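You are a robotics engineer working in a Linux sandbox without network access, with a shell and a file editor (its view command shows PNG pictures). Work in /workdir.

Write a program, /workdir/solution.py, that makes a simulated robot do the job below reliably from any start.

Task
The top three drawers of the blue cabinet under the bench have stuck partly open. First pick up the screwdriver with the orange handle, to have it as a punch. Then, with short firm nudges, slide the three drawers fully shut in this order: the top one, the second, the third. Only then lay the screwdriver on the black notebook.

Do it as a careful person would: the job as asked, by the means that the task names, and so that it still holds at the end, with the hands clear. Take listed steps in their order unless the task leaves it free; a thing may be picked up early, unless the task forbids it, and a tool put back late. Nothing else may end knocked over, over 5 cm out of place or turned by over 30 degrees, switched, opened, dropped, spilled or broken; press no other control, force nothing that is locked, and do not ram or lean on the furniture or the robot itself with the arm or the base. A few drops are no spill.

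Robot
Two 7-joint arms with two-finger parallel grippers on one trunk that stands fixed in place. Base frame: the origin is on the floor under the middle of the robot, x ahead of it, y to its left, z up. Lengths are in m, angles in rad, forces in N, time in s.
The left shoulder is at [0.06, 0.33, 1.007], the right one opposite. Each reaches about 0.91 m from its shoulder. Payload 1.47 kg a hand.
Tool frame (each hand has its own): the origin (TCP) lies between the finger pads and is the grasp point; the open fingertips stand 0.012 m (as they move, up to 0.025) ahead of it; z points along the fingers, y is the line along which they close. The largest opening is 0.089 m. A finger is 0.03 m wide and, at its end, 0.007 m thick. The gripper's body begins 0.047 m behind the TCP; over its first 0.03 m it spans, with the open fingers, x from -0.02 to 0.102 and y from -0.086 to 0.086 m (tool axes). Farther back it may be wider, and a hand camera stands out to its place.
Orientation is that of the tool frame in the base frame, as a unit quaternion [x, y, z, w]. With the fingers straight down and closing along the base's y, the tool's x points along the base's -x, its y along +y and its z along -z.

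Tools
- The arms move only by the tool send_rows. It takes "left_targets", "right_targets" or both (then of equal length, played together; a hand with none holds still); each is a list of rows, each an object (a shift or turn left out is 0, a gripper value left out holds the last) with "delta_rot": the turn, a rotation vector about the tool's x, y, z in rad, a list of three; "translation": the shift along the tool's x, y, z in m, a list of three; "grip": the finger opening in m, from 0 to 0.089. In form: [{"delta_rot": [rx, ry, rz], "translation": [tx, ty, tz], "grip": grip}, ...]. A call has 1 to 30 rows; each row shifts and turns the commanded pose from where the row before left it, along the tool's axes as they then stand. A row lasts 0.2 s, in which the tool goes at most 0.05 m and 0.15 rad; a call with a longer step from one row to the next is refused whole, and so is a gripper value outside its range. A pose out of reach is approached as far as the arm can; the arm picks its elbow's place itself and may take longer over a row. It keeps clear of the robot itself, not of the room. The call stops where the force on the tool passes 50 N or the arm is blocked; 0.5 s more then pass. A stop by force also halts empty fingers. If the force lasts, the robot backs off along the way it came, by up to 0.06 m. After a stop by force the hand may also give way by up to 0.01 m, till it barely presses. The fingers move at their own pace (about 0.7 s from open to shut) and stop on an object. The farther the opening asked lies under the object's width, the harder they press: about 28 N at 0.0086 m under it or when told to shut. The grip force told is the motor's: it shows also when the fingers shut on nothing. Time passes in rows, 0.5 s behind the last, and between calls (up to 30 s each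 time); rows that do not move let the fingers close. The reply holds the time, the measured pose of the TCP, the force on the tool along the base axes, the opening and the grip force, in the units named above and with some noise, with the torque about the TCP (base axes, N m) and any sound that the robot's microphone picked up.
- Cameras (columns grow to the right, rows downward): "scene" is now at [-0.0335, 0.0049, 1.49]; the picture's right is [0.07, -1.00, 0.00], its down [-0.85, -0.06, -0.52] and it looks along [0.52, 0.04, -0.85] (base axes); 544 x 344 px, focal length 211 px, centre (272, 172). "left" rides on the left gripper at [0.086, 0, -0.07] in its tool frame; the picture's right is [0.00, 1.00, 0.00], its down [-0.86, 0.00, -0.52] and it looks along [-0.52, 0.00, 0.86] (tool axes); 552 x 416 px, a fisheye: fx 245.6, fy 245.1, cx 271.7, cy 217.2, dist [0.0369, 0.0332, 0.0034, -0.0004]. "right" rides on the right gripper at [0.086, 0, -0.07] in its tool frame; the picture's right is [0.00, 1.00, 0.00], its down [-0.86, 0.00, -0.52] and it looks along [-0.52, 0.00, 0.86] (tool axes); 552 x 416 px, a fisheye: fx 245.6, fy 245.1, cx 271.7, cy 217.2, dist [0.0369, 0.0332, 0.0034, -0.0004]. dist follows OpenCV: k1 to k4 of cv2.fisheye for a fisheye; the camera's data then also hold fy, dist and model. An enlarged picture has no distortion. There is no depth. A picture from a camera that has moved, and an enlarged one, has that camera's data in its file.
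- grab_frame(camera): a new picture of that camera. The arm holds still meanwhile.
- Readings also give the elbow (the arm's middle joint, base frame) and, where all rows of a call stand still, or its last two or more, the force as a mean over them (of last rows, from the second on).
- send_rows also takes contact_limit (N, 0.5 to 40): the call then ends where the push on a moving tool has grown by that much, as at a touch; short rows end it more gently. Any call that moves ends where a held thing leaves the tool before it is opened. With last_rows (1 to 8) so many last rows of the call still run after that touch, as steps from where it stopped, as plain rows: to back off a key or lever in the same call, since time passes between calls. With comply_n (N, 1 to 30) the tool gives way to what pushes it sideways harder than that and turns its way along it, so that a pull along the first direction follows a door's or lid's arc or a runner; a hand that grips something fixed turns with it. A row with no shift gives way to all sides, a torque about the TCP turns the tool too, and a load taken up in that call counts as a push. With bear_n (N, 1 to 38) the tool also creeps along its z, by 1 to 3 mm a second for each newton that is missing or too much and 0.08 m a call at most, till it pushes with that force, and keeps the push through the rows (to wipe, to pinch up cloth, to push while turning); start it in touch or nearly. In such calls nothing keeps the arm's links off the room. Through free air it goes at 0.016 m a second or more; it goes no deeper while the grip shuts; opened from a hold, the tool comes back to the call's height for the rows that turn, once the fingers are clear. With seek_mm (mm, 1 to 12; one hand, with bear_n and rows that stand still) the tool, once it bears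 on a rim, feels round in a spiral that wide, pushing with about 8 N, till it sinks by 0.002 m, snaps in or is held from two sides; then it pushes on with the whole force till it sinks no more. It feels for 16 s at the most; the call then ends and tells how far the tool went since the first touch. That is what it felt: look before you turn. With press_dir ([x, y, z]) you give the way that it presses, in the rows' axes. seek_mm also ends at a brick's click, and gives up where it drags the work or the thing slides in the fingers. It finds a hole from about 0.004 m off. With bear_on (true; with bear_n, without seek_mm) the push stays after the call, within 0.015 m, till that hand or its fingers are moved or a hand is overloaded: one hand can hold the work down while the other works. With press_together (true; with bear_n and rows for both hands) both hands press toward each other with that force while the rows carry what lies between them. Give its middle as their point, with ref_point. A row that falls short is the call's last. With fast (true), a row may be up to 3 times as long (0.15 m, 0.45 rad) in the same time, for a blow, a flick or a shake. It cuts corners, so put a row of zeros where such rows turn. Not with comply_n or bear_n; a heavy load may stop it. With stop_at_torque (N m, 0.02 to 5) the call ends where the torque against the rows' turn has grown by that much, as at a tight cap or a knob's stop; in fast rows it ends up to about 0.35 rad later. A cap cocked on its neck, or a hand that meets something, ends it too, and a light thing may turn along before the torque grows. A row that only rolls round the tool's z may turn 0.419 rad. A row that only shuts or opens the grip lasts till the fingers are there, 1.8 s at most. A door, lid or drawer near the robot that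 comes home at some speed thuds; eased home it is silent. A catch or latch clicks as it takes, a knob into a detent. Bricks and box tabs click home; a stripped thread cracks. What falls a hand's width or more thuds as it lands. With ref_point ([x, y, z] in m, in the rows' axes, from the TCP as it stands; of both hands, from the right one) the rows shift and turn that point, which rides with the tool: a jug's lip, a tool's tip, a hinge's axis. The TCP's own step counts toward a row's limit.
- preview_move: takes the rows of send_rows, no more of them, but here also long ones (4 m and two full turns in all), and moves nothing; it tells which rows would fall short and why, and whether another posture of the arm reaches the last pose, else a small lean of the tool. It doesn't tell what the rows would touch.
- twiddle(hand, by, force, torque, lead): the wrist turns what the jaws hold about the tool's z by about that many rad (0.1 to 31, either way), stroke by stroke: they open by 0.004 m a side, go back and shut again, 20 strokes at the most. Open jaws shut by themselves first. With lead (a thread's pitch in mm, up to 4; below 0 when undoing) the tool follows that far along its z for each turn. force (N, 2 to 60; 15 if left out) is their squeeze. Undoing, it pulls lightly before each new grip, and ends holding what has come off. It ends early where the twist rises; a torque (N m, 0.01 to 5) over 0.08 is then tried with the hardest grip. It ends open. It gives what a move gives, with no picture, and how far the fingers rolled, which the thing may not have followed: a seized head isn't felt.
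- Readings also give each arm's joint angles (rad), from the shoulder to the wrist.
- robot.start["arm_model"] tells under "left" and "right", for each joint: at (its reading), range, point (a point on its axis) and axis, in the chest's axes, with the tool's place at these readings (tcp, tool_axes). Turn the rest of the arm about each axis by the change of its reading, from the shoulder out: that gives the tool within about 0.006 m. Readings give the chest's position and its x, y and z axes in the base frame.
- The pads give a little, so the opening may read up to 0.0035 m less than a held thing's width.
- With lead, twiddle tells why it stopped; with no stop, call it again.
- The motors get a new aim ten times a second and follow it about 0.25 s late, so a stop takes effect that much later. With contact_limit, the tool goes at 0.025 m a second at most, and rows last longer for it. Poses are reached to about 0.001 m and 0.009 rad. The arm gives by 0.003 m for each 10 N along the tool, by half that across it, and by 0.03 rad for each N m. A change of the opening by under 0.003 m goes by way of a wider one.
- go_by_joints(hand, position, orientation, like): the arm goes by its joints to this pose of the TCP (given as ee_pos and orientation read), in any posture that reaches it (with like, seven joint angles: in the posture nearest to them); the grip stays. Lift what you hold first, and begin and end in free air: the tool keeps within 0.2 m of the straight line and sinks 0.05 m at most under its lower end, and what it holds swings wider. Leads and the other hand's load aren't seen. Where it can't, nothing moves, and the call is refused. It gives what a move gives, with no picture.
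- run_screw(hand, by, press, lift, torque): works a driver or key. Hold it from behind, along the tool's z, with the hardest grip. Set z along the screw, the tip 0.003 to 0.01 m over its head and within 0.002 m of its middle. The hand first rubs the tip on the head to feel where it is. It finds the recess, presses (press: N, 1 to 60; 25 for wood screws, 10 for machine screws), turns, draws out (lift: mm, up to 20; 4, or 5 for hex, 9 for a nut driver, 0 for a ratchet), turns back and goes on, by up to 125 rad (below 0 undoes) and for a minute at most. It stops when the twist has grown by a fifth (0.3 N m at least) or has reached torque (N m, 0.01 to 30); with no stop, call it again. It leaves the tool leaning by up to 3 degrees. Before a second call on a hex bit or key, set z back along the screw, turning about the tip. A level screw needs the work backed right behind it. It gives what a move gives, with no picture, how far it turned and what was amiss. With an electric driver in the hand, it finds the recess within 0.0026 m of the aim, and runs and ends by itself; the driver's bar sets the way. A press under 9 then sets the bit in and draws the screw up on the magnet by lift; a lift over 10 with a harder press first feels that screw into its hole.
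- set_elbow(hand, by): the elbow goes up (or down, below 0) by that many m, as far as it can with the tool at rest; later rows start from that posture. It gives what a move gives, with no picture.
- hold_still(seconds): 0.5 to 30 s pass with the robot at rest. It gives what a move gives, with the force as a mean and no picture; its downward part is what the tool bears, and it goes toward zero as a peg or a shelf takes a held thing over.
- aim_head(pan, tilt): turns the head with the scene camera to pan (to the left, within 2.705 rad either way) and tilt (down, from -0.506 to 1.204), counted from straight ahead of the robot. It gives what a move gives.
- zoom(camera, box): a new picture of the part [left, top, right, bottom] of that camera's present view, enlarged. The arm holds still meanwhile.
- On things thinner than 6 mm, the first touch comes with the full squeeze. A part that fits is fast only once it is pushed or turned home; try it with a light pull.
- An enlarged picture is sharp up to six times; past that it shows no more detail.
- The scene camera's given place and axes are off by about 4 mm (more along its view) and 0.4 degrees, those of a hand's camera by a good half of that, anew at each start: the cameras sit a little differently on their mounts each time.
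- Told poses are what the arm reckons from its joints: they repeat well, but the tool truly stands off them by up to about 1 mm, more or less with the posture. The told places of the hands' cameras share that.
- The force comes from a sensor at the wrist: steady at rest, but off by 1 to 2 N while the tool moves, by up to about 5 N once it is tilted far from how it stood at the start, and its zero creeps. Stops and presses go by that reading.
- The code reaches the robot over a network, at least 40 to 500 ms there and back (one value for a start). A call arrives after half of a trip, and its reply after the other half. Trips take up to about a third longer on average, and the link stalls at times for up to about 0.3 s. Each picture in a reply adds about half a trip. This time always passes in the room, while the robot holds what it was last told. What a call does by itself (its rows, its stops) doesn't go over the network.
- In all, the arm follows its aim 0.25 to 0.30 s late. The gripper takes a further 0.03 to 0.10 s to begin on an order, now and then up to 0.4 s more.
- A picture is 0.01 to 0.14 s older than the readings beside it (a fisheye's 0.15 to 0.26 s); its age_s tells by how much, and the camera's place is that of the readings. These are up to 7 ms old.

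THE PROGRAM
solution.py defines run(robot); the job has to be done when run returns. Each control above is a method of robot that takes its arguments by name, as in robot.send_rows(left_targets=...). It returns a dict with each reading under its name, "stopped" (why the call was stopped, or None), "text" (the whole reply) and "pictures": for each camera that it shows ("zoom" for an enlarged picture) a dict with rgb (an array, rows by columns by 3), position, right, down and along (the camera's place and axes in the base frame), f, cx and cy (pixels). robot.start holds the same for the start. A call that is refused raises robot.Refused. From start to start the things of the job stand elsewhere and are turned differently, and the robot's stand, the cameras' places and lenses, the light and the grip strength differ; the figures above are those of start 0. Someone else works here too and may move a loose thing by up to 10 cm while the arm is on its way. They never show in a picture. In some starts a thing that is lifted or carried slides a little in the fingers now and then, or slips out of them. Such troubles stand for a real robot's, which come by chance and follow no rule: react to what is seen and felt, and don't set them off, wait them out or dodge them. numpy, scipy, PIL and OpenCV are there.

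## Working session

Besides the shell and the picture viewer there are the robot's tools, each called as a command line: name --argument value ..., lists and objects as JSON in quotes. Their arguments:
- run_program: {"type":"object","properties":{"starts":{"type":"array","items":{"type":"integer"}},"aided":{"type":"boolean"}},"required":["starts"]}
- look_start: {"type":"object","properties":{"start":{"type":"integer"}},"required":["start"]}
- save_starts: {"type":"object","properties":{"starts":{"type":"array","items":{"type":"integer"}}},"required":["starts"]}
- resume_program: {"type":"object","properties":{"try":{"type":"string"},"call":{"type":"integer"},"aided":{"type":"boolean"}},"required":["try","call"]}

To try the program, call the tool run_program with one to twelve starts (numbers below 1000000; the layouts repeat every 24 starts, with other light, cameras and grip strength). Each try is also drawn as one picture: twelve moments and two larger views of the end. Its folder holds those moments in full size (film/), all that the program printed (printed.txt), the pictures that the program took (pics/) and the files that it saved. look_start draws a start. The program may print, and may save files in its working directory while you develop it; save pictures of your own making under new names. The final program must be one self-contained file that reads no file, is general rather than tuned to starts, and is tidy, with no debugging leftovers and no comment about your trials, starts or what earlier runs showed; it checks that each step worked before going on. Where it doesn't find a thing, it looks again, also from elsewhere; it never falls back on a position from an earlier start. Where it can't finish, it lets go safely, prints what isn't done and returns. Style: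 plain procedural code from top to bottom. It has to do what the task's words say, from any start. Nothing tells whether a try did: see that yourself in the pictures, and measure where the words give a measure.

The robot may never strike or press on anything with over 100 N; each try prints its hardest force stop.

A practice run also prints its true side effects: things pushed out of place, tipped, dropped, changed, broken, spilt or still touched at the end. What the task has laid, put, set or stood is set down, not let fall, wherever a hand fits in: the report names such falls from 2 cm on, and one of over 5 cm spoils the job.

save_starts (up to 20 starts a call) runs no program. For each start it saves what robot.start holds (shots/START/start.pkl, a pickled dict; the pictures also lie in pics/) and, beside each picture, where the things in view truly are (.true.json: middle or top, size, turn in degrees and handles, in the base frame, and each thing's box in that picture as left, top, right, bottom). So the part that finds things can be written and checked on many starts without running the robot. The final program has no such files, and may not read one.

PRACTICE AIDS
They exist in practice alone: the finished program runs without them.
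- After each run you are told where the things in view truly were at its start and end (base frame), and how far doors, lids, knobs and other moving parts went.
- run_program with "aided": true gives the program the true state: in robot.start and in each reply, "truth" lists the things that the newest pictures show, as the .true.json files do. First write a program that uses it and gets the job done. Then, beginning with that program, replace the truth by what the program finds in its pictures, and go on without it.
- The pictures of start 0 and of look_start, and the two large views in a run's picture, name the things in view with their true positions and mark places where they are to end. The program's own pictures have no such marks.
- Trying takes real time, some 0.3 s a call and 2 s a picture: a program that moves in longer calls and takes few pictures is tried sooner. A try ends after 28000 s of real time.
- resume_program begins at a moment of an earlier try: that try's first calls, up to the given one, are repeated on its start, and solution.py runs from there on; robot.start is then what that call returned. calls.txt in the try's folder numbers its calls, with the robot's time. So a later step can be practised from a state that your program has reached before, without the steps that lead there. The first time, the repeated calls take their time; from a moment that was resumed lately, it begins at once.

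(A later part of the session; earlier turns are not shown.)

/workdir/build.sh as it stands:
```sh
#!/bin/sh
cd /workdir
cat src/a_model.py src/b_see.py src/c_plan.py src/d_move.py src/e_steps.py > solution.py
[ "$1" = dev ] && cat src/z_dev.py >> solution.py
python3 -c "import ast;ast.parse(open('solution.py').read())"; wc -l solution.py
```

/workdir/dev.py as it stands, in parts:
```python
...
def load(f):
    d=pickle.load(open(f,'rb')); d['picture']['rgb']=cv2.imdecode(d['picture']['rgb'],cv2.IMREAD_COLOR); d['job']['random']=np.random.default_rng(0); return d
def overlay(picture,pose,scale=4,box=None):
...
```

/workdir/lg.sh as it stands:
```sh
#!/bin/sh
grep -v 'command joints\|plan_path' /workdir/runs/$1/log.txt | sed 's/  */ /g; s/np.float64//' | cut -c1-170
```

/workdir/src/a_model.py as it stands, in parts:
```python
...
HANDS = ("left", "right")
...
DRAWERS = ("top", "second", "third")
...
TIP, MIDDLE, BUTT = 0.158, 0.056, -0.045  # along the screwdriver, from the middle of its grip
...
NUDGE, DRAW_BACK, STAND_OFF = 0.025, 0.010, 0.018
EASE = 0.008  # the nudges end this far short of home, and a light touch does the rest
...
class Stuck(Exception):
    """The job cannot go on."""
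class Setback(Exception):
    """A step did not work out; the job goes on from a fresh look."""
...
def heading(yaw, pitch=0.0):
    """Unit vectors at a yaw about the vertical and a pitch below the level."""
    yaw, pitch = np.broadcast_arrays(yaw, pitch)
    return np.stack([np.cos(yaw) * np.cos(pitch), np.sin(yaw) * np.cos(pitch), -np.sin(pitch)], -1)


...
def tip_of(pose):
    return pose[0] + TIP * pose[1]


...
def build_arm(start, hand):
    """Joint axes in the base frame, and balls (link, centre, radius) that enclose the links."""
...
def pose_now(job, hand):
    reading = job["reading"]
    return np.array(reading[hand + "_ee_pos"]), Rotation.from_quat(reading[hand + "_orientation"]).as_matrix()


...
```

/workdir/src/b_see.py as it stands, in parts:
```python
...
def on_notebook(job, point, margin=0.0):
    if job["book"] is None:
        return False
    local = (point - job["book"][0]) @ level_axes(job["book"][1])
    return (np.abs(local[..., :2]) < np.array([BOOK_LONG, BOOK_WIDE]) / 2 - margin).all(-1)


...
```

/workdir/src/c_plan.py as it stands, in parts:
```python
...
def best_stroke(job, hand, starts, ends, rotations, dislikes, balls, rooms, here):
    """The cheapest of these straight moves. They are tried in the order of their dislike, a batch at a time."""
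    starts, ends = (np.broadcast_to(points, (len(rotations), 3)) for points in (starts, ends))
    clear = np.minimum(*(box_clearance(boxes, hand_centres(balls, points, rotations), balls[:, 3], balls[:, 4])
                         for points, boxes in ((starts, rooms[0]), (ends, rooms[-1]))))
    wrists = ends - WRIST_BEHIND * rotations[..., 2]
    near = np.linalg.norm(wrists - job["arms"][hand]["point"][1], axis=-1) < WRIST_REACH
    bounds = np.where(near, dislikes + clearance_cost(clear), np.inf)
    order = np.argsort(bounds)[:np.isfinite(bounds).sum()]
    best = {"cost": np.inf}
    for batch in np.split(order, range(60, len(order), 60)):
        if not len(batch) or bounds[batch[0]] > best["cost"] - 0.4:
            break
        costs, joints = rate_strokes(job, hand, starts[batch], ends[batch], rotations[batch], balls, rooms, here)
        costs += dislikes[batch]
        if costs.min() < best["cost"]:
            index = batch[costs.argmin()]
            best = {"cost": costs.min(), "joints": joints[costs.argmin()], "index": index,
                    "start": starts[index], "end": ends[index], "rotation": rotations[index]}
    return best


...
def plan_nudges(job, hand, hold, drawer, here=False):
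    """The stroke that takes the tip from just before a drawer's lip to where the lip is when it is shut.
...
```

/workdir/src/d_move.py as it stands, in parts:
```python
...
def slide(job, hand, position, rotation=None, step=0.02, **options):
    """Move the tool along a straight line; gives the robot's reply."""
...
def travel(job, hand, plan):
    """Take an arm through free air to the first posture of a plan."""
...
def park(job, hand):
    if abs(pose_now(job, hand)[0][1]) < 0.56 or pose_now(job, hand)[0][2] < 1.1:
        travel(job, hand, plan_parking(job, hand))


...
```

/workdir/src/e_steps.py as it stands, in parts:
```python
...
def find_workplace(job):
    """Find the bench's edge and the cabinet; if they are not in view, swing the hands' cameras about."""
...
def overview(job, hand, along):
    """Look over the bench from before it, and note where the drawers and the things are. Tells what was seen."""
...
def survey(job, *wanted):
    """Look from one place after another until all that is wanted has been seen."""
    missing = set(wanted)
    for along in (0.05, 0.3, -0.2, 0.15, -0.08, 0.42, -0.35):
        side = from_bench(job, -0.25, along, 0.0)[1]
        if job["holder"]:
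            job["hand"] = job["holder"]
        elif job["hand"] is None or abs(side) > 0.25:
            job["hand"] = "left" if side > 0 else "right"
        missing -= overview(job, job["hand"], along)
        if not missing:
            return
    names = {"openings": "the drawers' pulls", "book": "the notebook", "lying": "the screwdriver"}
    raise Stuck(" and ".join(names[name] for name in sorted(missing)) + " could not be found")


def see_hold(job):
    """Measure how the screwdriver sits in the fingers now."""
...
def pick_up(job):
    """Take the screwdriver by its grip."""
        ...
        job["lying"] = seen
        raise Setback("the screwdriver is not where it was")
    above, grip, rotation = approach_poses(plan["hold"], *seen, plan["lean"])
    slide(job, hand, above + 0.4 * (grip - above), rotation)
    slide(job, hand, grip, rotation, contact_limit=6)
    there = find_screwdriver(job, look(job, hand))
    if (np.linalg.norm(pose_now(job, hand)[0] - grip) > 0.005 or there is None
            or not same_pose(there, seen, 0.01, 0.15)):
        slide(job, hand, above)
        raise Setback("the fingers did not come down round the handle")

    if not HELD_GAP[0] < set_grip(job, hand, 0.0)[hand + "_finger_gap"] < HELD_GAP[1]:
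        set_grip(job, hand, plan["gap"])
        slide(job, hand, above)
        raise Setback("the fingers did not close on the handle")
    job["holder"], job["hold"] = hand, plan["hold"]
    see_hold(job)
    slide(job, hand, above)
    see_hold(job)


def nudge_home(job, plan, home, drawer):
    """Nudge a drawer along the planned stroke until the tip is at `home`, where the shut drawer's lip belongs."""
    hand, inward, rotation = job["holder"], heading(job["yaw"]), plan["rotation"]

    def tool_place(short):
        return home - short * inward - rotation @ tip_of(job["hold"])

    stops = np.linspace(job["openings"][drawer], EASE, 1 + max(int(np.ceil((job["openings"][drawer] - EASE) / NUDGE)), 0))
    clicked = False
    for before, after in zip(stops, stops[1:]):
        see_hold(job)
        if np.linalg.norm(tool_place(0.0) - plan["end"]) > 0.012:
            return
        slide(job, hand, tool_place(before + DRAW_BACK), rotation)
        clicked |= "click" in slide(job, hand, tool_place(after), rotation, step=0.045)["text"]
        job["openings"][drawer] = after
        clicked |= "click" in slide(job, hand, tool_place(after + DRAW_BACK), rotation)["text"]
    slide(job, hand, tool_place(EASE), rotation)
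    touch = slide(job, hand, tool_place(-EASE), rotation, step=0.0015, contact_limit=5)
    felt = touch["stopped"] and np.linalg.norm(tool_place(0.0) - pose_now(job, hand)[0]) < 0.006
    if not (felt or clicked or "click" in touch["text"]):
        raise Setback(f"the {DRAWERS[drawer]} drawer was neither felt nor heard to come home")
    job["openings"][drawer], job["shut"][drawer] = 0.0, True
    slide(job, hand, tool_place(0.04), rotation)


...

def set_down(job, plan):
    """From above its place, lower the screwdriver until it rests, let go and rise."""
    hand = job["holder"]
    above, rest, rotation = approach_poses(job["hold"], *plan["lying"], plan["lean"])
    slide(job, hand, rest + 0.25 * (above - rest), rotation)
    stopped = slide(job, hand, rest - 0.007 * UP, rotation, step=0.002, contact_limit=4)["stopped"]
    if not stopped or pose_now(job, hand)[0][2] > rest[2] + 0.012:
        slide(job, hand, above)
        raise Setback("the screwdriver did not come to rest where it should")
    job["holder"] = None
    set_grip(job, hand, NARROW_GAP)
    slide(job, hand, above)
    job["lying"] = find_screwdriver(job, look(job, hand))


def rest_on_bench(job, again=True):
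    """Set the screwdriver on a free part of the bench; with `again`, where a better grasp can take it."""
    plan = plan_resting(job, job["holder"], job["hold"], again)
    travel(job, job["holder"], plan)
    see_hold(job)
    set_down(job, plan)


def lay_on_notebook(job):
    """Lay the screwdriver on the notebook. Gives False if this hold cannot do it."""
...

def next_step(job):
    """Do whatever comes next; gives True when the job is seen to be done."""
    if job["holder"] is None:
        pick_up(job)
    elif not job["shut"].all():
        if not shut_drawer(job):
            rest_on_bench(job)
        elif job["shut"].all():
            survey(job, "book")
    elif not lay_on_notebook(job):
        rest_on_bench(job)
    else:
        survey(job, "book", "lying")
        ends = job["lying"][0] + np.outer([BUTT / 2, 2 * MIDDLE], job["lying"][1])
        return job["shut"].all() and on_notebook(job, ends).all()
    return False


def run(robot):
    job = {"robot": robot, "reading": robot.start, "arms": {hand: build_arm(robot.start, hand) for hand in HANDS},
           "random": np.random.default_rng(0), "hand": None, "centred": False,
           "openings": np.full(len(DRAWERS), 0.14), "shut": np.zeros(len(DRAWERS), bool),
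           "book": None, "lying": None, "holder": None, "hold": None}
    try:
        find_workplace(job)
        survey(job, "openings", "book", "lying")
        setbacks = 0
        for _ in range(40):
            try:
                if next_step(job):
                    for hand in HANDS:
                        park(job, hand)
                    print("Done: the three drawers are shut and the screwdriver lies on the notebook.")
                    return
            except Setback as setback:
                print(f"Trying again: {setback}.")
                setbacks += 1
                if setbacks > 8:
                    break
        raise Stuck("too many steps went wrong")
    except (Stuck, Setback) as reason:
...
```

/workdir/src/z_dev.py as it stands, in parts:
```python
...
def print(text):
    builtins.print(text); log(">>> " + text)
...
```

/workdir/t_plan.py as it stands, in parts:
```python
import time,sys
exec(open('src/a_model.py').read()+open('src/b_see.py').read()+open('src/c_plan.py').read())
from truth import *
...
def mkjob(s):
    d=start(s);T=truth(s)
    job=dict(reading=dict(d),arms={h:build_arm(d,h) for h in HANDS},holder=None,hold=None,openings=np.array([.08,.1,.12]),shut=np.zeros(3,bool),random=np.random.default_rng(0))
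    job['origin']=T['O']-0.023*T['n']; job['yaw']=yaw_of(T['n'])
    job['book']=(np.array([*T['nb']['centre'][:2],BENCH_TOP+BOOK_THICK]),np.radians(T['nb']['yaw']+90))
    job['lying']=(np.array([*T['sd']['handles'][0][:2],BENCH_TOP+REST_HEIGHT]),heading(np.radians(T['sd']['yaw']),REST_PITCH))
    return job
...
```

```bash
cd /workdir && ./lg.sh 012_start3 | grep -n -i ">>>" | head; grep -o "stopped[^\n]\{0,200\}" runs/012_start3/printed.txt | head -5; python3 - <<'E'
s=open('src/e_steps.py').read()
def sub(a,b,n=1):
    global s
    assert s.count(a)>=1,a
    s=s.replace(a,b)
sub('''        missing -= overview(job, job["hand"], along)
        if not missing:
''','''        try:
            missing -= overview(job, job["hand"], along)
        except Setback as setback:
            print(f"Looking from elsewhere: {setback}.")
        if not missing:
''')
sub('''        slide(job, hand, above)
        raise Setback("the fingers did not come down round the handle")
''','''        job["lying"] = there
        slide(job, hand, above)
        raise Setback("the fingers did not come down round the handle")
''')
sub('''    job["holder"], job["hold"] = hand, plan["hold"]
    see_hold(job)
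    slide(job, hand, above)
''','''    job["holder"], job["hold"] = hand, plan["hold"]
    slide(job, hand, above)
''')
a=s.index('def nudge_home'); b=s.index('def set_down')
s=s[:a]+'''def nudge_home(job, plan, drawer):
    """Nudge a drawer along the planned stroke; ends early if the screwdriver has shifted too far for that plan."""
    hand, inward, rotation = job["holder"], heading(job["yaw"]), plan["rotation"]
    home = plan["end"] + rotation @ tip_of(job["hold"])

    def tool_place(short):
        return home - short * inward - rotation @ tip_of(job["hold"])

    nudges = int(np.ceil(max(job["openings"][drawer] - EASE, 0.0) / NUDGE))
    stops = np.linspace(job["openings"][drawer], EASE, nudges + 1)
    heard = ""
    for before, after in zip(stops, stops[1:]):
        see_hold(job)
        if np.linalg.norm(tool_place(0.0) - plan["end"]) > 0.015:
            return
        slide(job, hand, tool_place(before + DRAW_BACK), rotation)
        heard += slide(job, hand, tool_place(after), rotation, step=0.045)["text"]
        job["openings"][drawer] = after
        heard += slide(job, hand, tool_place(after + DRAW_BACK), rotation)["text"]
    slide(job, hand, tool_place(EASE), rotation)
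    touch = slide(job, hand, tool_place(-EASE), rotation, step=0.0015, contact_limit=5)
    felt = touch["stopped"] and np.linalg.norm(tool_place(0.0) - pose_now(job, hand)[0]) < 0.007
    if not (felt or "click" in heard + touch["text"]):
        raise Setback(f"the {DRAWERS[drawer]} drawer was neither felt nor heard to come home")
    job["openings"][drawer], job["shut"][drawer] = 0.0, True


def shut_drawer(job):
    """Bring the tip before the highest open drawer and nudge it. Gives False if this hold cannot do it."""
    hand, drawer = job["holder"], int(np.argmin(job["shut"]))
    plan = plan_nudges(job, hand, job["hold"], drawer, here=True)
    if not np.isfinite(plan["cost"]) or abs(job["hold"][1][2]) > 0.85:
        return False
    travel(job, hand, plan)
    try:
        nudge_home(job, plan, drawer)
    except Setback as setback:
        slide(job, hand, plan["start"], plan["rotation"])
        survey(job, "openings")
        raise setback
    slide(job, hand, pose_now(job, hand)[0] - 0.03 * heading(job["yaw"]))
    return True


'''+s[b:]
a=s.index('def next_step')
s=s[:a]+'''def next_step(job):
    """Do whatever comes next; gives True when the job is seen to be done."""
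    if job["holder"] is None:
        pick_up(job)
    elif not job["shut"].all():
        if not shut_drawer(job):
            rest_on_bench(job)
        elif job["shut"].all():
            survey(job, "openings", "book")
    elif not lay_on_notebook(job):
        rest_on_bench(job)
    else:
        survey(job, "book", "lying")
        grip, middle = job["lying"][0], job["lying"][0] + MIDDLE * job["lying"][1]
        return job["shut"].all() and on_notebook(job, grip) and on_notebook(job, middle, 0.03)
    return False


def work(job):
    """Take step after step until the job is done; after a setback, go on from how things then stand."""
    find_workplace(job)
    survey(job, "openings", "book", "lying")
    for _ in range(40):
        try:
            if next_step(job):
                return
            job["setbacks"] = 0
        except Setback as setback:
            print(f"Trying again: {setback}.")
            job["setbacks"] += 1
            if job["setbacks"] > 6:
                break
    raise Stuck("too many steps went wrong")


def let_go(job):
    """Set the screwdriver down on the bench, if it is held, and take that hand away."""
    for _ in range(3):
        hand = job["holder"]
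        if hand is None:
            return
        try:
            rest_on_bench(job, again=False)
            park(job, hand)
        except Setback as setback:
            print(f"While letting go: {setback}.")


def run(robot):
    job = {"robot": robot, "reading": robot.start, "arms": {hand: build_arm(robot.start, hand) for hand in HANDS},
           "random": np.random.default_rng(0), "setbacks": 0, "hand": None, "centred": False,
           "openings": np.full(len(DRAWERS), 0.14), "shut": np.zeros(len(DRAWERS), bool),
           "book": None, "lying": None, "holder": None, "hold": None}
    try:
        work(job)
    except (Stuck, Setback) as reason:
        let_go(job)
        undone = [f"shutting the {name} drawer" for name, shut in zip(DRAWERS, job["shut"]) if not shut]
        print(f"Stopped, as {reason}. Not done: {', '.join(undone + ['laying the screwdriver on the notebook'])}.")
    else:
        print("Done: the three drawers are shut and the screwdriver lies on the notebook.")
'''
open('src/e_steps.py','w').write(s)

s=open('src/c_plan.py').read()
sub('''    """The cheapest of these straight moves. They are tried in the order of their dislike, a batch at a time."""
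''','''    """The cheapest of these straight moves. They are tried in the order of their dislike, a batch at a time.

    After repeated setbacks the dislikes are shaken up, so that another move gets its turn.
    """
    dislikes = dislikes + job["random"].uniform(0, 0.7 * max(job["setbacks"] - 1, 0), len(dislikes))
''')
open('src/c_plan.py','w').write(s)
E
sed -i 's/shut=np.zeros(3,bool),random/shut=np.zeros(3,bool),setbacks=0,random/' t_plan.py; sed -i "s/d\['job'\]\['random'\]=np.random.default_rng(0);/d['job']['random']=np.random.default_rng(0); d['job'].setdefault('setbacks',0);/" dev.py; ./build.sh dev
```

```text
43:>>> Trying again: the screwdriver slipped out of the fingers.
44:>>> Trying again: a move was stopped (right hand): the held thing left the tool; the commanded pose is now the measured one.
75:>>> Not done, as the screwdriver could not be found.
stopped (right ha
1203 solution.py
```

run_program --starts '[3,7,14,19]' --aided true

```text
start 3: the program ran to its end; ended at 184 s after 163 calls; force stops 0; side effects: none; picture: runs/014_start3/film.png
truly, at the start (base frame, m): cross screwdriver middle [0.771, -0.066, 0.915], turned -124.0 degrees; top drawer cabinet drawer middle [0.743, -0.05, 0.706], slid to 0.08 (shut 0.0, open 0.375); second drawer cabinet drawer middle [0.723, -0.05, 0.634], slid to 0.1 (shut 0.0, open 0.375); third drawer cabinet drawer middle [0.703, -0.05, 0.562], slid to 0.12 (shut 0.0, open 0.375); notebook middle [0.74, 0.175, 0.906], turned 169.0 degrees
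truly, at the end (base frame, m): cross screwdriver middle [0.726, -0.136, 0.915], turned 59.0 degrees; top drawer cabinet drawer middle [0.823, -0.05, 0.706], slid to 0.0 (shut 0.0, open 0.375); second drawer cabinet drawer middle [0.823, -0.05, 0.634], slid to -0.0 (shut 0.0, open 0.375); third drawer cabinet drawer middle [0.823, -0.05, 0.562], slid to -0.0 (shut 0.0, open 0.375); notebook middle [0.74, 0.175, 0.906], turned 169.0 degrees
truly, parts that move: top drawer cabinet drawer slides from 0 (shut) to 375 (open) mm: 80 at the start, 0 to 80 on the way, 0 at the end; second drawer cabinet drawer slides from 0 (shut) to 375 (open) mm: 100 at the start, -0 to 100 on the way, -0 at the end; third drawer cabinet drawer slides from 0 (shut) to 375 (open) mm: 120 at the start, 0 to 120 on the way, -0 at the end; gauge plunger slides from 0 (shut) to 25 (open) mm: -0 at the start, -0 to -0 on the way, -0 at the end; emergency stop slides from 0 (shut) to 8 (open) mm: 0 at the start, 0 to 0 on the way, 0 at the end; bath timer dial turns from 0 (shut) to 90 (open) degrees: 0 at the start, 0 to 0 on the way, 0 at the end; main switch turns from 0 (shut) to 90 (open) degrees: 90 at the start, 90 to 90 on the way, 90 at the end; reset button slides from 0 (shut) to 4 (open) mm: -0 at the start, -0 to -0 on the way, -0 at the end
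Trying again: the right arm found no way to its next place.
Trying again: the right arm found no way to its next place.
Trying again: the right arm found no way to its next place.
Trying again: the right arm found no way to its next place.
Trying again: the right arm found no way to its next place.
Trying again: the right arm found no way to its next place.
Trying again: the right arm found no way to its next place.
Stopped, as too many steps went wrong. Not done: laying the screwdriver on the notebook.

start 7: the program ran to its end; ended at 128 s after 101 calls; force stops 0; side effects: none; picture: runs/014_start7/film.png
truly, at the start (base frame, m): cross screwdriver middle [0.482, -0.07, 0.915], turned 148.0 degrees; top drawer cabinet drawer middle [0.493, -0.2, 0.706], slid to 0.08 (shut 0.0, open 0.375); second drawer cabinet drawer middle [0.473, -0.2, 0.634], slid to 0.1 (shut 0.0, open 0.375); third drawer cabinet drawer middle [0.453, -0.2, 0.562], slid to 0.12 (shut 0.0, open 0.375); notebook middle [0.554, 0.161, 0.906], turned 6.0 degrees; bath timer dial middle [0.692, -0.465, 0.97], turned to 0.0 degrees (shut 0.0, open 90.0); parts scale tare button middle [0.679, -0.34, 0.919], slid to -0.0 (shut 0.0, open 0.002); bath start button middle [0.692, -0.57, 0.965], slid to -0.0 (shut 0.0, open 0.004); emergency stop middle [0.7, 0.034, 0.984], slid to 0.0 (shut 0.0, open 0.008); gauge plunger middle [0.721, -0.105, 1.088], slid to -0.0 (shut 0.0, open 0.025); reset button middle [0.695, 0.114, 0.962], slid to -0.0 (shut 0.0, open 0.004); bath lid middle [0.785, -0.515, 1.042], turned -90.0 degrees; ultrasonic bath middle [0.759, -0.515, 0.965], turned -90.0 degrees; park button middle [0.695, 0.172, 0.962], slid to -0.0 (shut 0.0, open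 0.004)
truly, at the end (base frame, m): cross screwdriver middle [0.557, 0.163, 0.928], turned 65.0 degrees; top drawer cabinet drawer middle [0.573, -0.2, 0.706], slid to 0.0 (shut 0.0, open 0.375); second drawer cabinet drawer middle [0.573, -0.2, 0.634], slid to -0.0 (shut 0.0, open 0.375); third drawer cabinet drawer middle [0.573, -0.2, 0.562], slid to -0.0 (shut 0.0, open 0.375); notebook middle [0.554, 0.161, 0.906], turned 6.0 degrees
truly, parts that move: top drawer cabinet drawer slides from 0 (shut) to 375 (open) mm: 80 at the start, 0 to 80 on the way, 0 at the end; second drawer cabinet drawer slides from 0 (shut) to 375 (open) mm: 100 at the start, 0 to 100 on the way, -0 at the end; third drawer cabinet drawer slides from 0 (shut) to 375 (open) mm: 120 at the start, 0 to 120 on the way, -0 at the end; bath timer dial turns from 0 (shut) to 90 (open) degrees: 0 at the start, 0 to 0 on the way, 0 at the end; parts scale tare button slides from 0 (shut) to 2 (open) mm: -0 at the start, -0 to -0 on the way, -0 at the end; bath start button slides from 0 (shut) to 4 (open) mm: -0 at the start, -0 to -0 on the way, -0 at the end; emergency stop slides from 0 (shut) to 8 (open) mm: 0 at the start, 0 to 0 on the way, 0 at the end; gauge plunger slides from 0 (shut) to 25 (open) mm: -0 at the start, -0 to -0 on the way, -0 at the end
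Done: the three drawers are shut and the screwdriver lies on the notebook.

start 14: the program ran to its end; ended at 224 s after 143 calls; force stops 0; side effects: none; picture: runs/014_start14/film.png
truly, at the start (base frame, m): cross screwdriver middle [0.654, -0.251, 0.915], turned 31.0 degrees; top drawer cabinet drawer middle [0.693, -0.1, 0.706], slid to 0.08 (shut 0.0, open 0.375); second drawer cabinet drawer middle [0.673, -0.1, 0.634], slid to 0.1 (shut 0.0, open 0.375); third drawer cabinet drawer middle [0.653, -0.1, 0.562], slid to 0.12 (shut 0.0, open 0.375); notebook middle [0.697, 0.385, 0.906], turned 134.0 degrees
truly, at the end (base frame, m): cross screwdriver middle [0.7, 0.385, 0.928], turned 72.0 degrees; top drawer cabinet drawer middle [0.773, -0.1, 0.706], slid to 0.0 (shut 0.0, open 0.375); second drawer cabinet drawer middle [0.773, -0.1, 0.634], slid to -0.0 (shut 0.0, open 0.375); third drawer cabinet drawer middle [0.773, -0.1, 0.562], slid to -0.0 (shut 0.0, open 0.375); notebook middle [0.697, 0.385, 0.906], turned 134.0 degrees
truly, parts that move: top drawer cabinet drawer slides from 0 (shut) to 375 (open) mm: 80 at the start, 0 to 80 on the way, 0 at the end; second drawer cabinet drawer slides from 0 (shut) to 375 (open) mm: 100 at the start, -0 to 100 on the way, -0 at the end; third drawer cabinet drawer slides from 0 (shut) to 375 (open) mm: 120 at the start, 0 to 120 on the way, -0 at the end; bath timer dial turns from 0 (shut) to 90 (open) degrees: 0 at the start, 0 to 0 on the way, 0 at the end; bath start button slides from 0 (shut) to 4 (open) mm: -0 at the start, -0 to -0 on the way, -0 at the end; gauge plunger slides from 0 (shut) to 25 (open) mm: -0 at the start, -0 to -0 on the way, -0 at the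 end; fourth drawer cabinet drawer slides from 0 (shut) to 375 (open) mm: 0 at the start, 0 to 0 on the way, 0 at the end; fifth drawer cabinet drawer slides from 0 (shut) to 375 (open) mm: 0 at the start, 0 to 0 on the way, 0 at the end
Trying again: the screwdriver did not come to rest where it should.
Trying again: the screwdriver did not come to rest where it should.
Trying again: the screwdriver did not come to rest where it should.
Done: the three drawers are shut and the screwdriver lies on the notebook.

start 19: the program ran to its end; ended at 141 s after 102 calls; force stops 0; side effects: none; picture: runs/014_start19/film.png
truly, at the start (base frame, m): cross screwdriver middle [0.561, -0.152, 0.915], turned 161.0 degrees; top drawer cabinet drawer middle [0.631, -0.136, 0.706], slid to 0.08 (shut 0.0, open 0.375); second drawer cabinet drawer middle [0.617, -0.122, 0.634], slid to 0.1 (shut 0.0, open 0.375); third drawer cabinet drawer middle [0.603, -0.108, 0.562], slid to 0.12 (shut 0.0, open 0.375); notebook middle [0.815, 0.026, 0.906], turned 141.0 degrees; bath timer dial middle [0.585, -0.464, 0.97], turned to 0.0 degrees (shut 0.0, open 90.0)
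truly, at the end (base frame, m): cross screwdriver middle [0.797, 0.04, 0.928], turned 65.0 degrees; top drawer cabinet drawer middle [0.688, -0.193, 0.706], slid to 0.0 (shut 0.0, open 0.375); second drawer cabinet drawer middle [0.688, -0.193, 0.634], slid to -0.0 (shut 0.0, open 0.375); third drawer cabinet drawer middle [0.688, -0.193, 0.562], slid to -0.0 (shut 0.0, open 0.375); notebook middle [0.815, 0.027, 0.906], turned 141.0 degrees
truly, parts that move: top drawer cabinet drawer slides from 0 (shut) to 375 (open) mm: 80 at the start, 0 to 80 on the way, 0 at the end; second drawer cabinet drawer slides from 0 (shut) to 375 (open) mm: 100 at the start, -0 to 100 on the way, -0 at the end; third drawer cabinet drawer slides from 0 (shut) to 375 (open) mm: 120 at the start, 0 to 120 on the way, -0 at the end; bath timer dial turns from 0 (shut) to 90 (open) degrees: 0 at the start, 0 to 0 on the way, 0 at the end; extractor switch turns from 0 (shut) to 90 (open) degrees: 0 at the start, 0 to 0 on the way, 0 at the end; bath start button slides from 0 (shut) to 4 (open) mm: -0 at the start, -0 to -0 on the way, -0 at the end; parts scale tare button slides from 0 (shut) to 2 (open) mm: -0 at the start, -0 to -0 on the way, -0 at the end; extractor lid turns from 0 (shut) to 100 (open) degrees: -0 at the start, -0 to -0 on the way, -0 at the end
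Done: the three drawers are shut and the screwdriver lies on the notebook.
```

```bash
cd /workdir && grep -v "find_hold" runs/014_start3/log.txt | sed 's/  */ /g; s/np.float64//' | cut -c1-170 | sed -n '1,200p' | grep -v "command joints right off 0.0[0-4]" | tail -n +8 | head -110
```

```text
[ 8.9 #1] find_openings [0.078 0.097 0.117] eye [-0.255 0.049 1.25 ] origin [ 0.625 -0.05 0. ] yaw 0.26 (0.0s)
[ 8.9 #1] find_notebook [0.102 0.218 0.913] 79 err [-13.533 -6.919] 0.1 (0.9s)
[ 8.9 #1] centre_cabinet True origin [ 0.625 -0.062 0. ] (0.0s)
[ 8.9 #1] find_screwdriver [0.173 0.04 0.915] -126 err [-4.199 -2.627 0. ] -1.6 (0.2s)
[ 8.9 #1] choose_grasp ('right', -1, (-0.4236921905584123)) (2.2s)
[ 14.6 #1] plan_path right 1 (0.0s)
[ 17.3 #1] travel right cost 1.05 at [0.155 0.015 1.018] q [ 0.266 0.918 0.083 0.691 0.243 1.147 -0.704] (0.0s)
[ 17.3 #2] find_screwdriver [0.178 0.044 0.915] -124 err [1.165 2.167 0. ] 0.3 (0.2s)
[ 21.9 #2] command right [0.173 0.037 0.93 ] F [-0.4, 0.3, -0.2] gap 0.0601 (0.0s)
[ 21.9 #3] find_screwdriver [0.178 0.045 0.915] -124 err [0.899 2.829 0. ] 0.2 (0.2s)
[ 25.3 #4] plan_nudges 0 cost 2.37 axis [ 0.954 0.156 -0.256] fingers [-0.283 -0.957 0.072] hinge load -0.15 (0.3s)
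[ 25.3 #4] plan_path right 4 (0.4s)
[ 31.7 #4] command joints right off 0.064 (0.0s)
[ 32.6 #4] command joints right off 0.063 (0.0s)
[ 32.6 #4] travel right cost 2.37 at [-0.221 -0.183 0.776] q [ 1.182 1.215 -0.576 1.605 -0.33 1.831 -2.443] (0.4s)
[ 40.6 #7] command right [-0.131 -0.192 0.774] F [-0.3, 0.6, -2.6] gap 0.0337 heard: click (0.0s)
[ 44.5 #7] command right [-0.123 -0.191 0.774] F [-1.0, 0.5, -2.7] gap 0.0337 stopped in row 8 ( (0.0s)
[ 45.5 #7] plan_nudges 1 cost 2.95 axis [0.988 0.147 0.054] fingers [-0.346 -0.881 -0.322] hinge load -0.16 (0.5s)
[ 45.5 #7] plan_path right 5 (0.3s)
[ 50.0 #7] command joints right off 0.064 (0.0s)
[ 51.2 #7] command joints right off 0.059 (0.0s)
[ 52.1 #7] command joints right off 0.059 (0.0s)
[ 53.2 #7] travel right cost 2.95 at [-0.244 -0.243 0.664] q [ 1.029 1.11 -0.498 1.887 -0.212 1.295 -2.196] (0.3s)
[ 64.2 #11] command right [-0.135 -0.244 0.662] F [-0.4, 0.2, -2.0] gap 0.0332 heard: click (0.0s)
[ 68.3 #11] command right [-0.126 -0.245 0.661] F [-1.3, 0.3, -2.0] gap 0.0332 stopped in row 9 ( (0.0s)
[ 69.4 #11] plan_nudges 2 cost 3.17 axis [ 0.988 -0.147 0.054] fingers [-0.357 0.877 -0.322] hinge load -0.16 (0.7s)
[ 69.4 #11] plan_path right 5 (0.6s)
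[ 79.7 #11] travel right cost 3.17 at [-0.261 0.004 0.591] q [0.1 1.15 0.091 1.939 1.287 1.177 1.775] (0.7s)
[ 84.0 #13] plan_path right 5 (0.9s)
[ 97.7 #13] travel right cost 10.06 at [ 0.09 -0.284 1.017] q [ 0.643 0.969 -1.005 0.909 0.09 1.508 1.493] (0.9s)
[ 103.3 #14] command right [ 0.09 -0.314 0.929] F [-0.5, -0.2, 0.2] gap 0.0332 stopped in row 15 (0.0s)
[ 107.1 #15] find_screwdriver [ 0.088 -0.326 0.915] 90 err [ 0.276 -3.807 0. ] -0.1 (0.2s)
[ 107.1 #15] choose_grasp ('right', 1, (0.3267993877991494)) (3.4s)
[ 112.0 #15] plan_path right 3 (0.2s)
[ 115.6 #15] command joints right off 0.058 (0.0s)
[ 118.7 #15] travel right cost 2.36 at [ 0.078 -0.343 1.022] q [ 0.071 0.574 -0.442 1.19 0.546 1.369 -1.998] (0.3s)
[ 118.7 #16] find_screwdriver [ 0.087 -0.32 0.915] 90 err [-1.462 2.157 0. ] -0.1 (0.2s)
[ 122.9 #16] command right [ 0.084 -0.325 0.931] F [0.0, -0.3, -0.2] gap 0.0605 (0.0s)
[ 122.9 #17] find_screwdriver [ 0.087 -0.322 0.915] 90 err [-0.886 0.63 0. ] 0.2 (0.2s)
[ 126.8 #18] plan_nudges 2 cost 0.27 axis [ 1. -0. 0.] fingers [0.331 0.944 0.006] hinge load 0.00 (0.2s)
[ 126.8 #18] plan_path right 6 (0.2s)
[ 128.8 #18] command joints right off 0.057 (0.0s)
[ 137.0 #18] travel right cost 0.27 at [-0.255 -0.14 0.592] q [-0.921 1.448 0.332 2.084 1.132 1.109 -1.772] (0.3s)
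[ 148.6 #22] command right [-0.148 -0.139 0.593] F [-1.2, 0.8, -2.7] gap 0.0319 heard: click (0.0s)
[ 153.1 #22] command right [-0.137 -0.139 0.592] F [-1.8, -0.1, -2.6] gap 0.0319 stopped in row 11 (0.0s)
[ 154.1 #22] plan_path right 2 (0.4s)
[ 158.6 #22] travel right cost 0.20 at [-0.144 0.05 1.217] q [ 0.051 0.018 0.721 1.411 -0.274 1.441 -2.378] (0.4s)
[ 158.6 #23] find_openings [ 0.002 -0.001 0.001] eye [-0.251 0.05 1.249] origin [ 0.626 -0.062 0. ] yaw 0.32 (0.0s)
[ 158.6 #23] find_notebook None (0.9s)
[ 158.6 #23] plan_path right 1 (0.0s)
[ 161.7 #23] travel right cost 1.05 at [-0.144 0.22 1.137] q [ 1.016 0.464 -0.071 1.029 -0.278 1.428 -2.183] (0.0s)
[ 161.7 #24] find_openings [-0. -0. 0.008] eye [-0.25 0.22 1.169] origin [ 0.624 -0.062 0. ] yaw 0.29 (0.0s)
[ 161.7 #24] find_notebook [0.099 0.236 0.913] 79 err [-17.594 -0.51 ] 0.0 (1.1s)
[ 161.7 #24] plan_path right 1 (0.0s)
[ 161.7 #24] plan_path right 1 (0.0s)
[ 161.7 #24] plan_path right 1 (0.0s)
[ 161.7 #24] plan_path right 1 (0.0s)
[ 161.7 #24] plan_path right 1 (0.0s)
>>> Trying again: the right arm found no way to its next place.
[ 161.7 #24] plan_path right 1 (0.0s)
[ 161.7 #24] plan_path right 1 (0.0s)
[ 161.7 #24] plan_path right 1 (0.0s)
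[ 161.7 #24] plan_path right 1 (0.0s)
[ 161.7 #24] plan_path right 1 (0.0s)
>>> Trying again: the right arm found no way to its next place.
[ 161.7 #24] plan_path right 1 (0.0s)
[ 161.7 #24] plan_path right 1 (0.0s)
[ 161.7 #24] plan_path right 1 (0.0s)
[ 161.7 #24] plan_path right 1 (0.0s)
[ 161.7 #24] plan_path right 1 (0.0s)
>>> Trying again: the right arm found no way to its next place.
[ 161.7 #24] plan_path right 1 (0.0s)
[ 161.7 #24] plan_path right 1 (0.0s)
[ 161.7 #24] plan_path right 1 (0.0s)
[ 161.7 #24] plan_path right 1 (0.0s)
[ 161.7 #24] plan_path right 1 (0.0s)
>>> Trying again: the right arm found no way to its next place.
[ 161.7 #24] plan_path right 1 (0.0s)
[ 161.7 #24] plan_path right 1 (0.0s)
[ 161.7 #24] plan_path right 1 (0.0s)
[ 161.7 #24] plan_path right 1 (0.0s)
[ 161.7 #24] plan_path right 1 (0.0s)
>>> Trying again: the right arm found no way to its next place.
[ 161.7 #24] plan_path right 1 (0.0s)
[ 161.7 #24] plan_path right 1 (0.0s)
[ 161.7 #24] plan_path right 1 (0.0s)
[ 161.7 #24] plan_path right 1 (0.0s)
[ 161.7 #24] plan_path right 1 (0.0s)
>>> Trying again: the right arm found no way to its next place.
[ 161.7 #24] plan_path right 1 (0.0s)
[ 161.7 #24] plan_path right 1 (0.0s)
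[ 161.7 #24] plan_path right 1 (0.0s)
[ 161.7 #24] plan_path right 1 (0.0s)
[ 161.7 #24] plan_path right 1 (0.0s)
>>> Trying again: the right arm found no way to its next place.
[ 161.7 #24] plan_path right 1 (0.0s)
[ 169.9 #24] command joints right off 0.068 (0.0s)
[ 169.9 #24] travel right cost 1.29 at [ 0.07 -0.136 1.025] q [ 0.458 0.524 -0.469 1.266 0.473 1.283 -1.118] (0.0s)
[ 175.4 #25] command right [ 0.075 -0.126 0.933] F [0.5, -0.3, 0.0] gap 0.0319 stopped in row 15 (0.0s)
[ 178.1 #26] find_screwdriver [ 0.072 -0.121 0.915] 59 err [-1.318 2.556 0. ] -0.0 (0.2s)
[ 178.1 #26] plan_path right 2 (0.0s)
[ 183.7 #26] travel right cost 0.71 at [-0.478 -0.676 1.12 ] q [-0.577 -0.242 -0.664 1.796 -0.148 1.538 1.919] (0.0s)
>>> Stopped, as too many steps went wrong. Not done: laying the screwdriver on the notebook.
```

```bash
cd /workdir && ./lg.sh 014_start14 | tail -n 62
```

```text
[ 54.1 #7] find_hold mid [-1.7 0. 10.742] pitch 3.1 true mid [-1.7 -0.286 10.946] pitch 2.8 y -0.01 0.0343 0.1 0.12 (0.2s)
[ 56.6 #7] command right [-0.144 -0.013 0.736] F [-0.5, -0.2, -1.3] gap 0.0332 heard: click (0.0s)
[ 61.8 #7] command right [-0.131 -0.013 0.737] F [-0.5, -0.3, -0.7] gap 0.0332 stopped in row 11 (0.0s)
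[ 63.0 #7] plan_nudges 1 cost 0.22 axis [ 0.966 0. -0.259] fingers [ 0.052 0.999 -0.013] hinge load -0.00 (0.2s)
[ 67.7 #7] travel right cost 0.22 at [-0.247 -0.011 0.705] q [-0.238 0.957 0.089 2.404 1.457 1.458 -1.526] (0.1s)
[ 67.7 #8] find_hold mid [-2.515 0. 11.878] pitch 3.4 true mid [-1.582 -0.619 11.732] pitch 1.6 y 0.00 0.0 0.1 0.12 (0.2s)
[ 71.4 #9] find_hold mid [-2.604 0. 12.133] pitch 1.8 true mid [-1.453 -1.05 11.036] pitch 1.6 y 0.02 0.0 0.08 0.12 (0.2s)
[ 74.9 #10] find_hold mid [-3.393 0. 12.2 ] pitch 1.3 true mid [-2.131 -0.481 11.393] pitch 0.1 y 0.02 0.0 0.0569 0.12 0.0 (0.2s)
[ 78.4 #11] find_hold mid [-4.967 -0. 13.4 ] pitch 0.9 true mid [-1.591 -0.529 10.628] pitch -0.1 y 0.02 0.0 0.0346 0.12 0.0 (0.2s)
[ 81.8 #11] command right [-0.144 -0.008 0.708] F [0.2, -0.2, -1.3] gap 0.0332 heard: click (0.0s)
[ 85.7 #11] command right [-0.124 -0.007 0.707] F [-0.6, 0.1, -0.9] gap 0.0332 stopped in row 11 (0.0s)
[ 87.0 #11] plan_nudges 2 cost 0.07 axis [1. 0. 0.] fingers [0.016 1. 0.001] hinge load -0.00 (0.2s)
[ 93.1 #11] travel right cost 0.07 at [-0.27 -0.013 0.593] q [-0.54 1.416 0.262 2.106 1.182 1.18 -1.835] (0.2s)
[ 93.1 #12] find_hold mid [-2.113 -0. 11.165] pitch -2.7 true mid [-2.218 -0.842 10.974] pitch -2.5 y 0.03 0.0 -0.0 0.12 (0.2s)
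[ 96.5 #13] find_hold mid [-2.049 -0. 10.739] pitch -3.5 true mid [-2. -0.159 10.262] pitch -2.3 y 0.01 0.0 -0.0 0.1008 (0.2s)
[ 98.2 #13] plan_nudges 2 cost 0.02 axis [ 1. 0. -0.] fingers [-0.061 0.998 -0.003] hinge load -0.00 (0.2s)
[ 99.7 #13] travel right cost 0.02 at [-0.25 -0.011 0.593] q [-0.626 1.443 0.364 2.045 1.013 1.084 -1.701] (0.0s)
[ 99.7 #14] find_hold mid [-2.275 -0. 11.104] pitch -3.3 true mid [-1.843 -0.496 10.73 ] pitch -2.7 y 0.01 0.0 -0.0 0.1008 (0.2s)
[ 103.1 #15] find_hold mid [-1.826 -0. 10.789] pitch -4.0 true mid [-2.374 -0.132 10.856] pitch -3.6 y 0.02 0.0 -0.0 0.0761 0.0 (0.2s)
[ 106.6 #16] find_hold mid [-2.358 -0. 11.089] pitch -4.9 true mid [-2.992 -0.505 11.108] pitch -3.9 y 0.02 0.0 -0.0 0.0564 0.0 0.0 (0.2s)
[ 110.4 #17] find_hold mid [-3.385 -0. 10.911] pitch -5.0 true mid [-2.232 0.057 10.272] pitch -4.2 y 0.02 0.0 -0.0 0.0345 0.0 0.0 (0.2s)
[ 113.0 #17] command right [-0.142 -0.006 0.593] F [-0.4, 0.2, -0.3] gap 0.0325 heard: click (0.0s)
[ 118.2 #17] command right [-0.128 -0.006 0.591] F [-0.4, 0.2, -0.9] gap 0.0325 stopped in row 11 (0.0s)
[ 131.7 #17] travel right cost 0.19 at [-0.144 0.05 1.217] q [-0.139 -0.319 0.704 1.669 0.002 1.395 -2.569] (0.5s)
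[ 131.7 #18] find_openings [0.002 0.002 0.001] eye [-0.251 0.049 1.249] origin [ 0.574 -0.107 0. ] yaw 0.01 (0.0s)
[ 131.7 #18] find_notebook [0.109 0.485 0.913] 43 err [-14.802 -6.931] -0.6 (1.1s)
[ 142.0 #18] travel right cost 2.19 at [0.082 0.014 1.015] q [0.306 0.69 0.031 0.926 0.128 1.559 1.326] (0.0s)
[ 142.0 #19] find_hold mid [-1.563 0. 9.887] pitch -6.7 true mid [-2.7 0.655 10.125] pitch -6.0 y 0.01 0.0 -0.0 -0.0 (0.1s)
[ 147.7 #19] command right [0.078 0.021 0.927] F [0.4, -0.1, 0.6] gap 0.0325 stopped in row 14 (0.0s)
[ 151.0 #20] find_screwdriver [0.072 0.021 0.915] -58 err [-0.23 -1.746 0. ] 0.8 (0.3s)
[ 151.0 #20] choose_grasp ('left', 1, (0.3267993877991494)) (0.8s)
[ 155.4 #20] travel right cost 0.14 at [-0.324 -0.553 1.22 ] q [-0.167 -0.278 -0.678 1.508 -0.18 1.847 1.466] (0.0s)
[ 161.7 #20] travel left cost 0.36 at [0.064 0.034 1.018] q [ 0.559 0.666 0.028 1.031 0.099 1.209 -0.46 ] (0.0s)
[ 161.7 #21] find_screwdriver [0.072 0.023 0.915] -58 err [-0.895 -0.181 0. ] 0.8 (0.2s)
[ 167.2 #21] command left [0.069 0.025 0.927] F [0.1, 0.1, 0.1] gap 0.0601 (0.0s)
[ 167.2 #22] find_screwdriver [0.072 0.023 0.915] -60 err [-0.582 -0.003 0. ] -0.6 (0.2s)
[ 171.7 #23] find_hold mid [-2.89 0. 18.738] pitch 18.7 true mid [ 0.674 0.399 13. ] pitch 18.4 y -0.01 0.0 -0.0 -0.0 (0.2s)
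[ 175.1 #23] travel left cost 0.11 at [0.041 0.469 1.036] q [-0.036 0.059 -0.008 1.853 -0.051 0.972 0.194] (0.0s)
[ 175.1 #24] find_notebook [0.12 0.491 0.913] 44 err [-3.037 -1.125] -0.5 (1.2s)
[ 175.1 #25] find_hold mid [-2.988 0. 18.622] pitch 18.5 true mid [ 0.981 0.106 12.884] pitch 18.6 y -0.00 0.0 -0.0 -0.0 (0.2s)
[ 182.5 #25] command left [0.065 0.479 0.941] F [0.7, 0.3, 2.9] gap 0.0335 (0.0s)
>>> Trying again: the screwdriver did not come to rest where it should.
[ 185.2 #25] travel left cost 0.00 at [0.053 0.475 1.036] q [-0.044 0.104 -0.009 1.795 -0.049 0.988 0.19 ] (0.0s)
[ 185.2 #26] find_notebook [0.12 0.492 0.913] 43 err [-3.332 -0.279] -0.6 (1.1s)
[ 185.2 #27] find_hold mid [-3.258 0. 18.737] pitch 18.7 true mid [ 0.301 -0.436 12.396] pitch 19.6 y 0.01 0.0 -0.0 -0.0 (0.2s)
[ 192.7 #27] command left [0.064 0.478 0.941] F [0.6, 0.1, 0.1] gap 0.0335 (0.0s)
>>> Trying again: the screwdriver did not come to rest where it should.
[ 194.4 #27] travel left cost 0.30 at [0.053 0.476 1.036] q [-0.047 0.1 -0.009 1.802 -0.047 0.982 0.182] (0.0s)
[ 194.4 #28] find_notebook [0.121 0.491 0.913] 44 err [-2.812 -1.238] 0.3 (1.0s)
[ 194.4 #29] find_hold mid [-2.75 0. 18.497] pitch 18.6 true mid [ 0.971 0.136 12.668] pitch 19.5 y 0.01 0.0 -0.0 -0.0 (0.2s)
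[ 202.1 #29] command left [0.063 0.478 0.941] F [1.0, 0.3, 2.4] gap 0.0335 (0.0s)
>>> Trying again: the screwdriver did not come to rest where it should.
[ 206.3 #29] travel left cost 0.38 at [0.102 0.424 1.036] q [ 0.159 0.452 -0.059 1.274 -0.234 1.374 1.432] (0.0s)
[ 206.3 #30] find_notebook [0.124 0.491 0.913] 44 err [ 0.179 -1.22 ] -0.1 (1.0s)
[ 206.3 #31] find_hold mid [-3.358 0. 19.179] pitch 18.4 true mid [ 0.069 -0.312 13.04 ] pitch 19.4 y -0.01 0.0 -0.0 -0.0 (0.2s)
[ 213.8 #31] command left [0.107 0.435 0.941] F [0.1, 0.1, 0.6] gap 0.0332 stopped in row 15 (0.0s)
[ 216.9 #32] find_screwdriver [0.11 0.436 0.928] 74 err [ 1.783 -1.847 0. ] 1.5 (0.3s)
[ 223.8 #32] travel left cost 0.85 at [-0.144 0.13 1.217] q [ 0.813 -0.139 0.015 1.576 -0.277 1.446 -2.315] (0.0s)
[ 223.8 #33] find_openings [ 0.01 -0.001 0. ] eye [-0.257 0.129 1.25 ] origin [ 0.581 -0.107 0. ] yaw -0.01 (0.0s)
[ 223.8 #33] find_notebook [0.11 0.485 0.913] 44 err [-5.563 -7.201] -0.3 (1.0s)
[ 223.8 #33] find_screwdriver [0.1 0.434 0.928] 72 err [-0.625 -4.449 0. ] -0.0 (0.2s)
>>> Done: the three drawers are shut and the screwdriver lies on the notebook.
```

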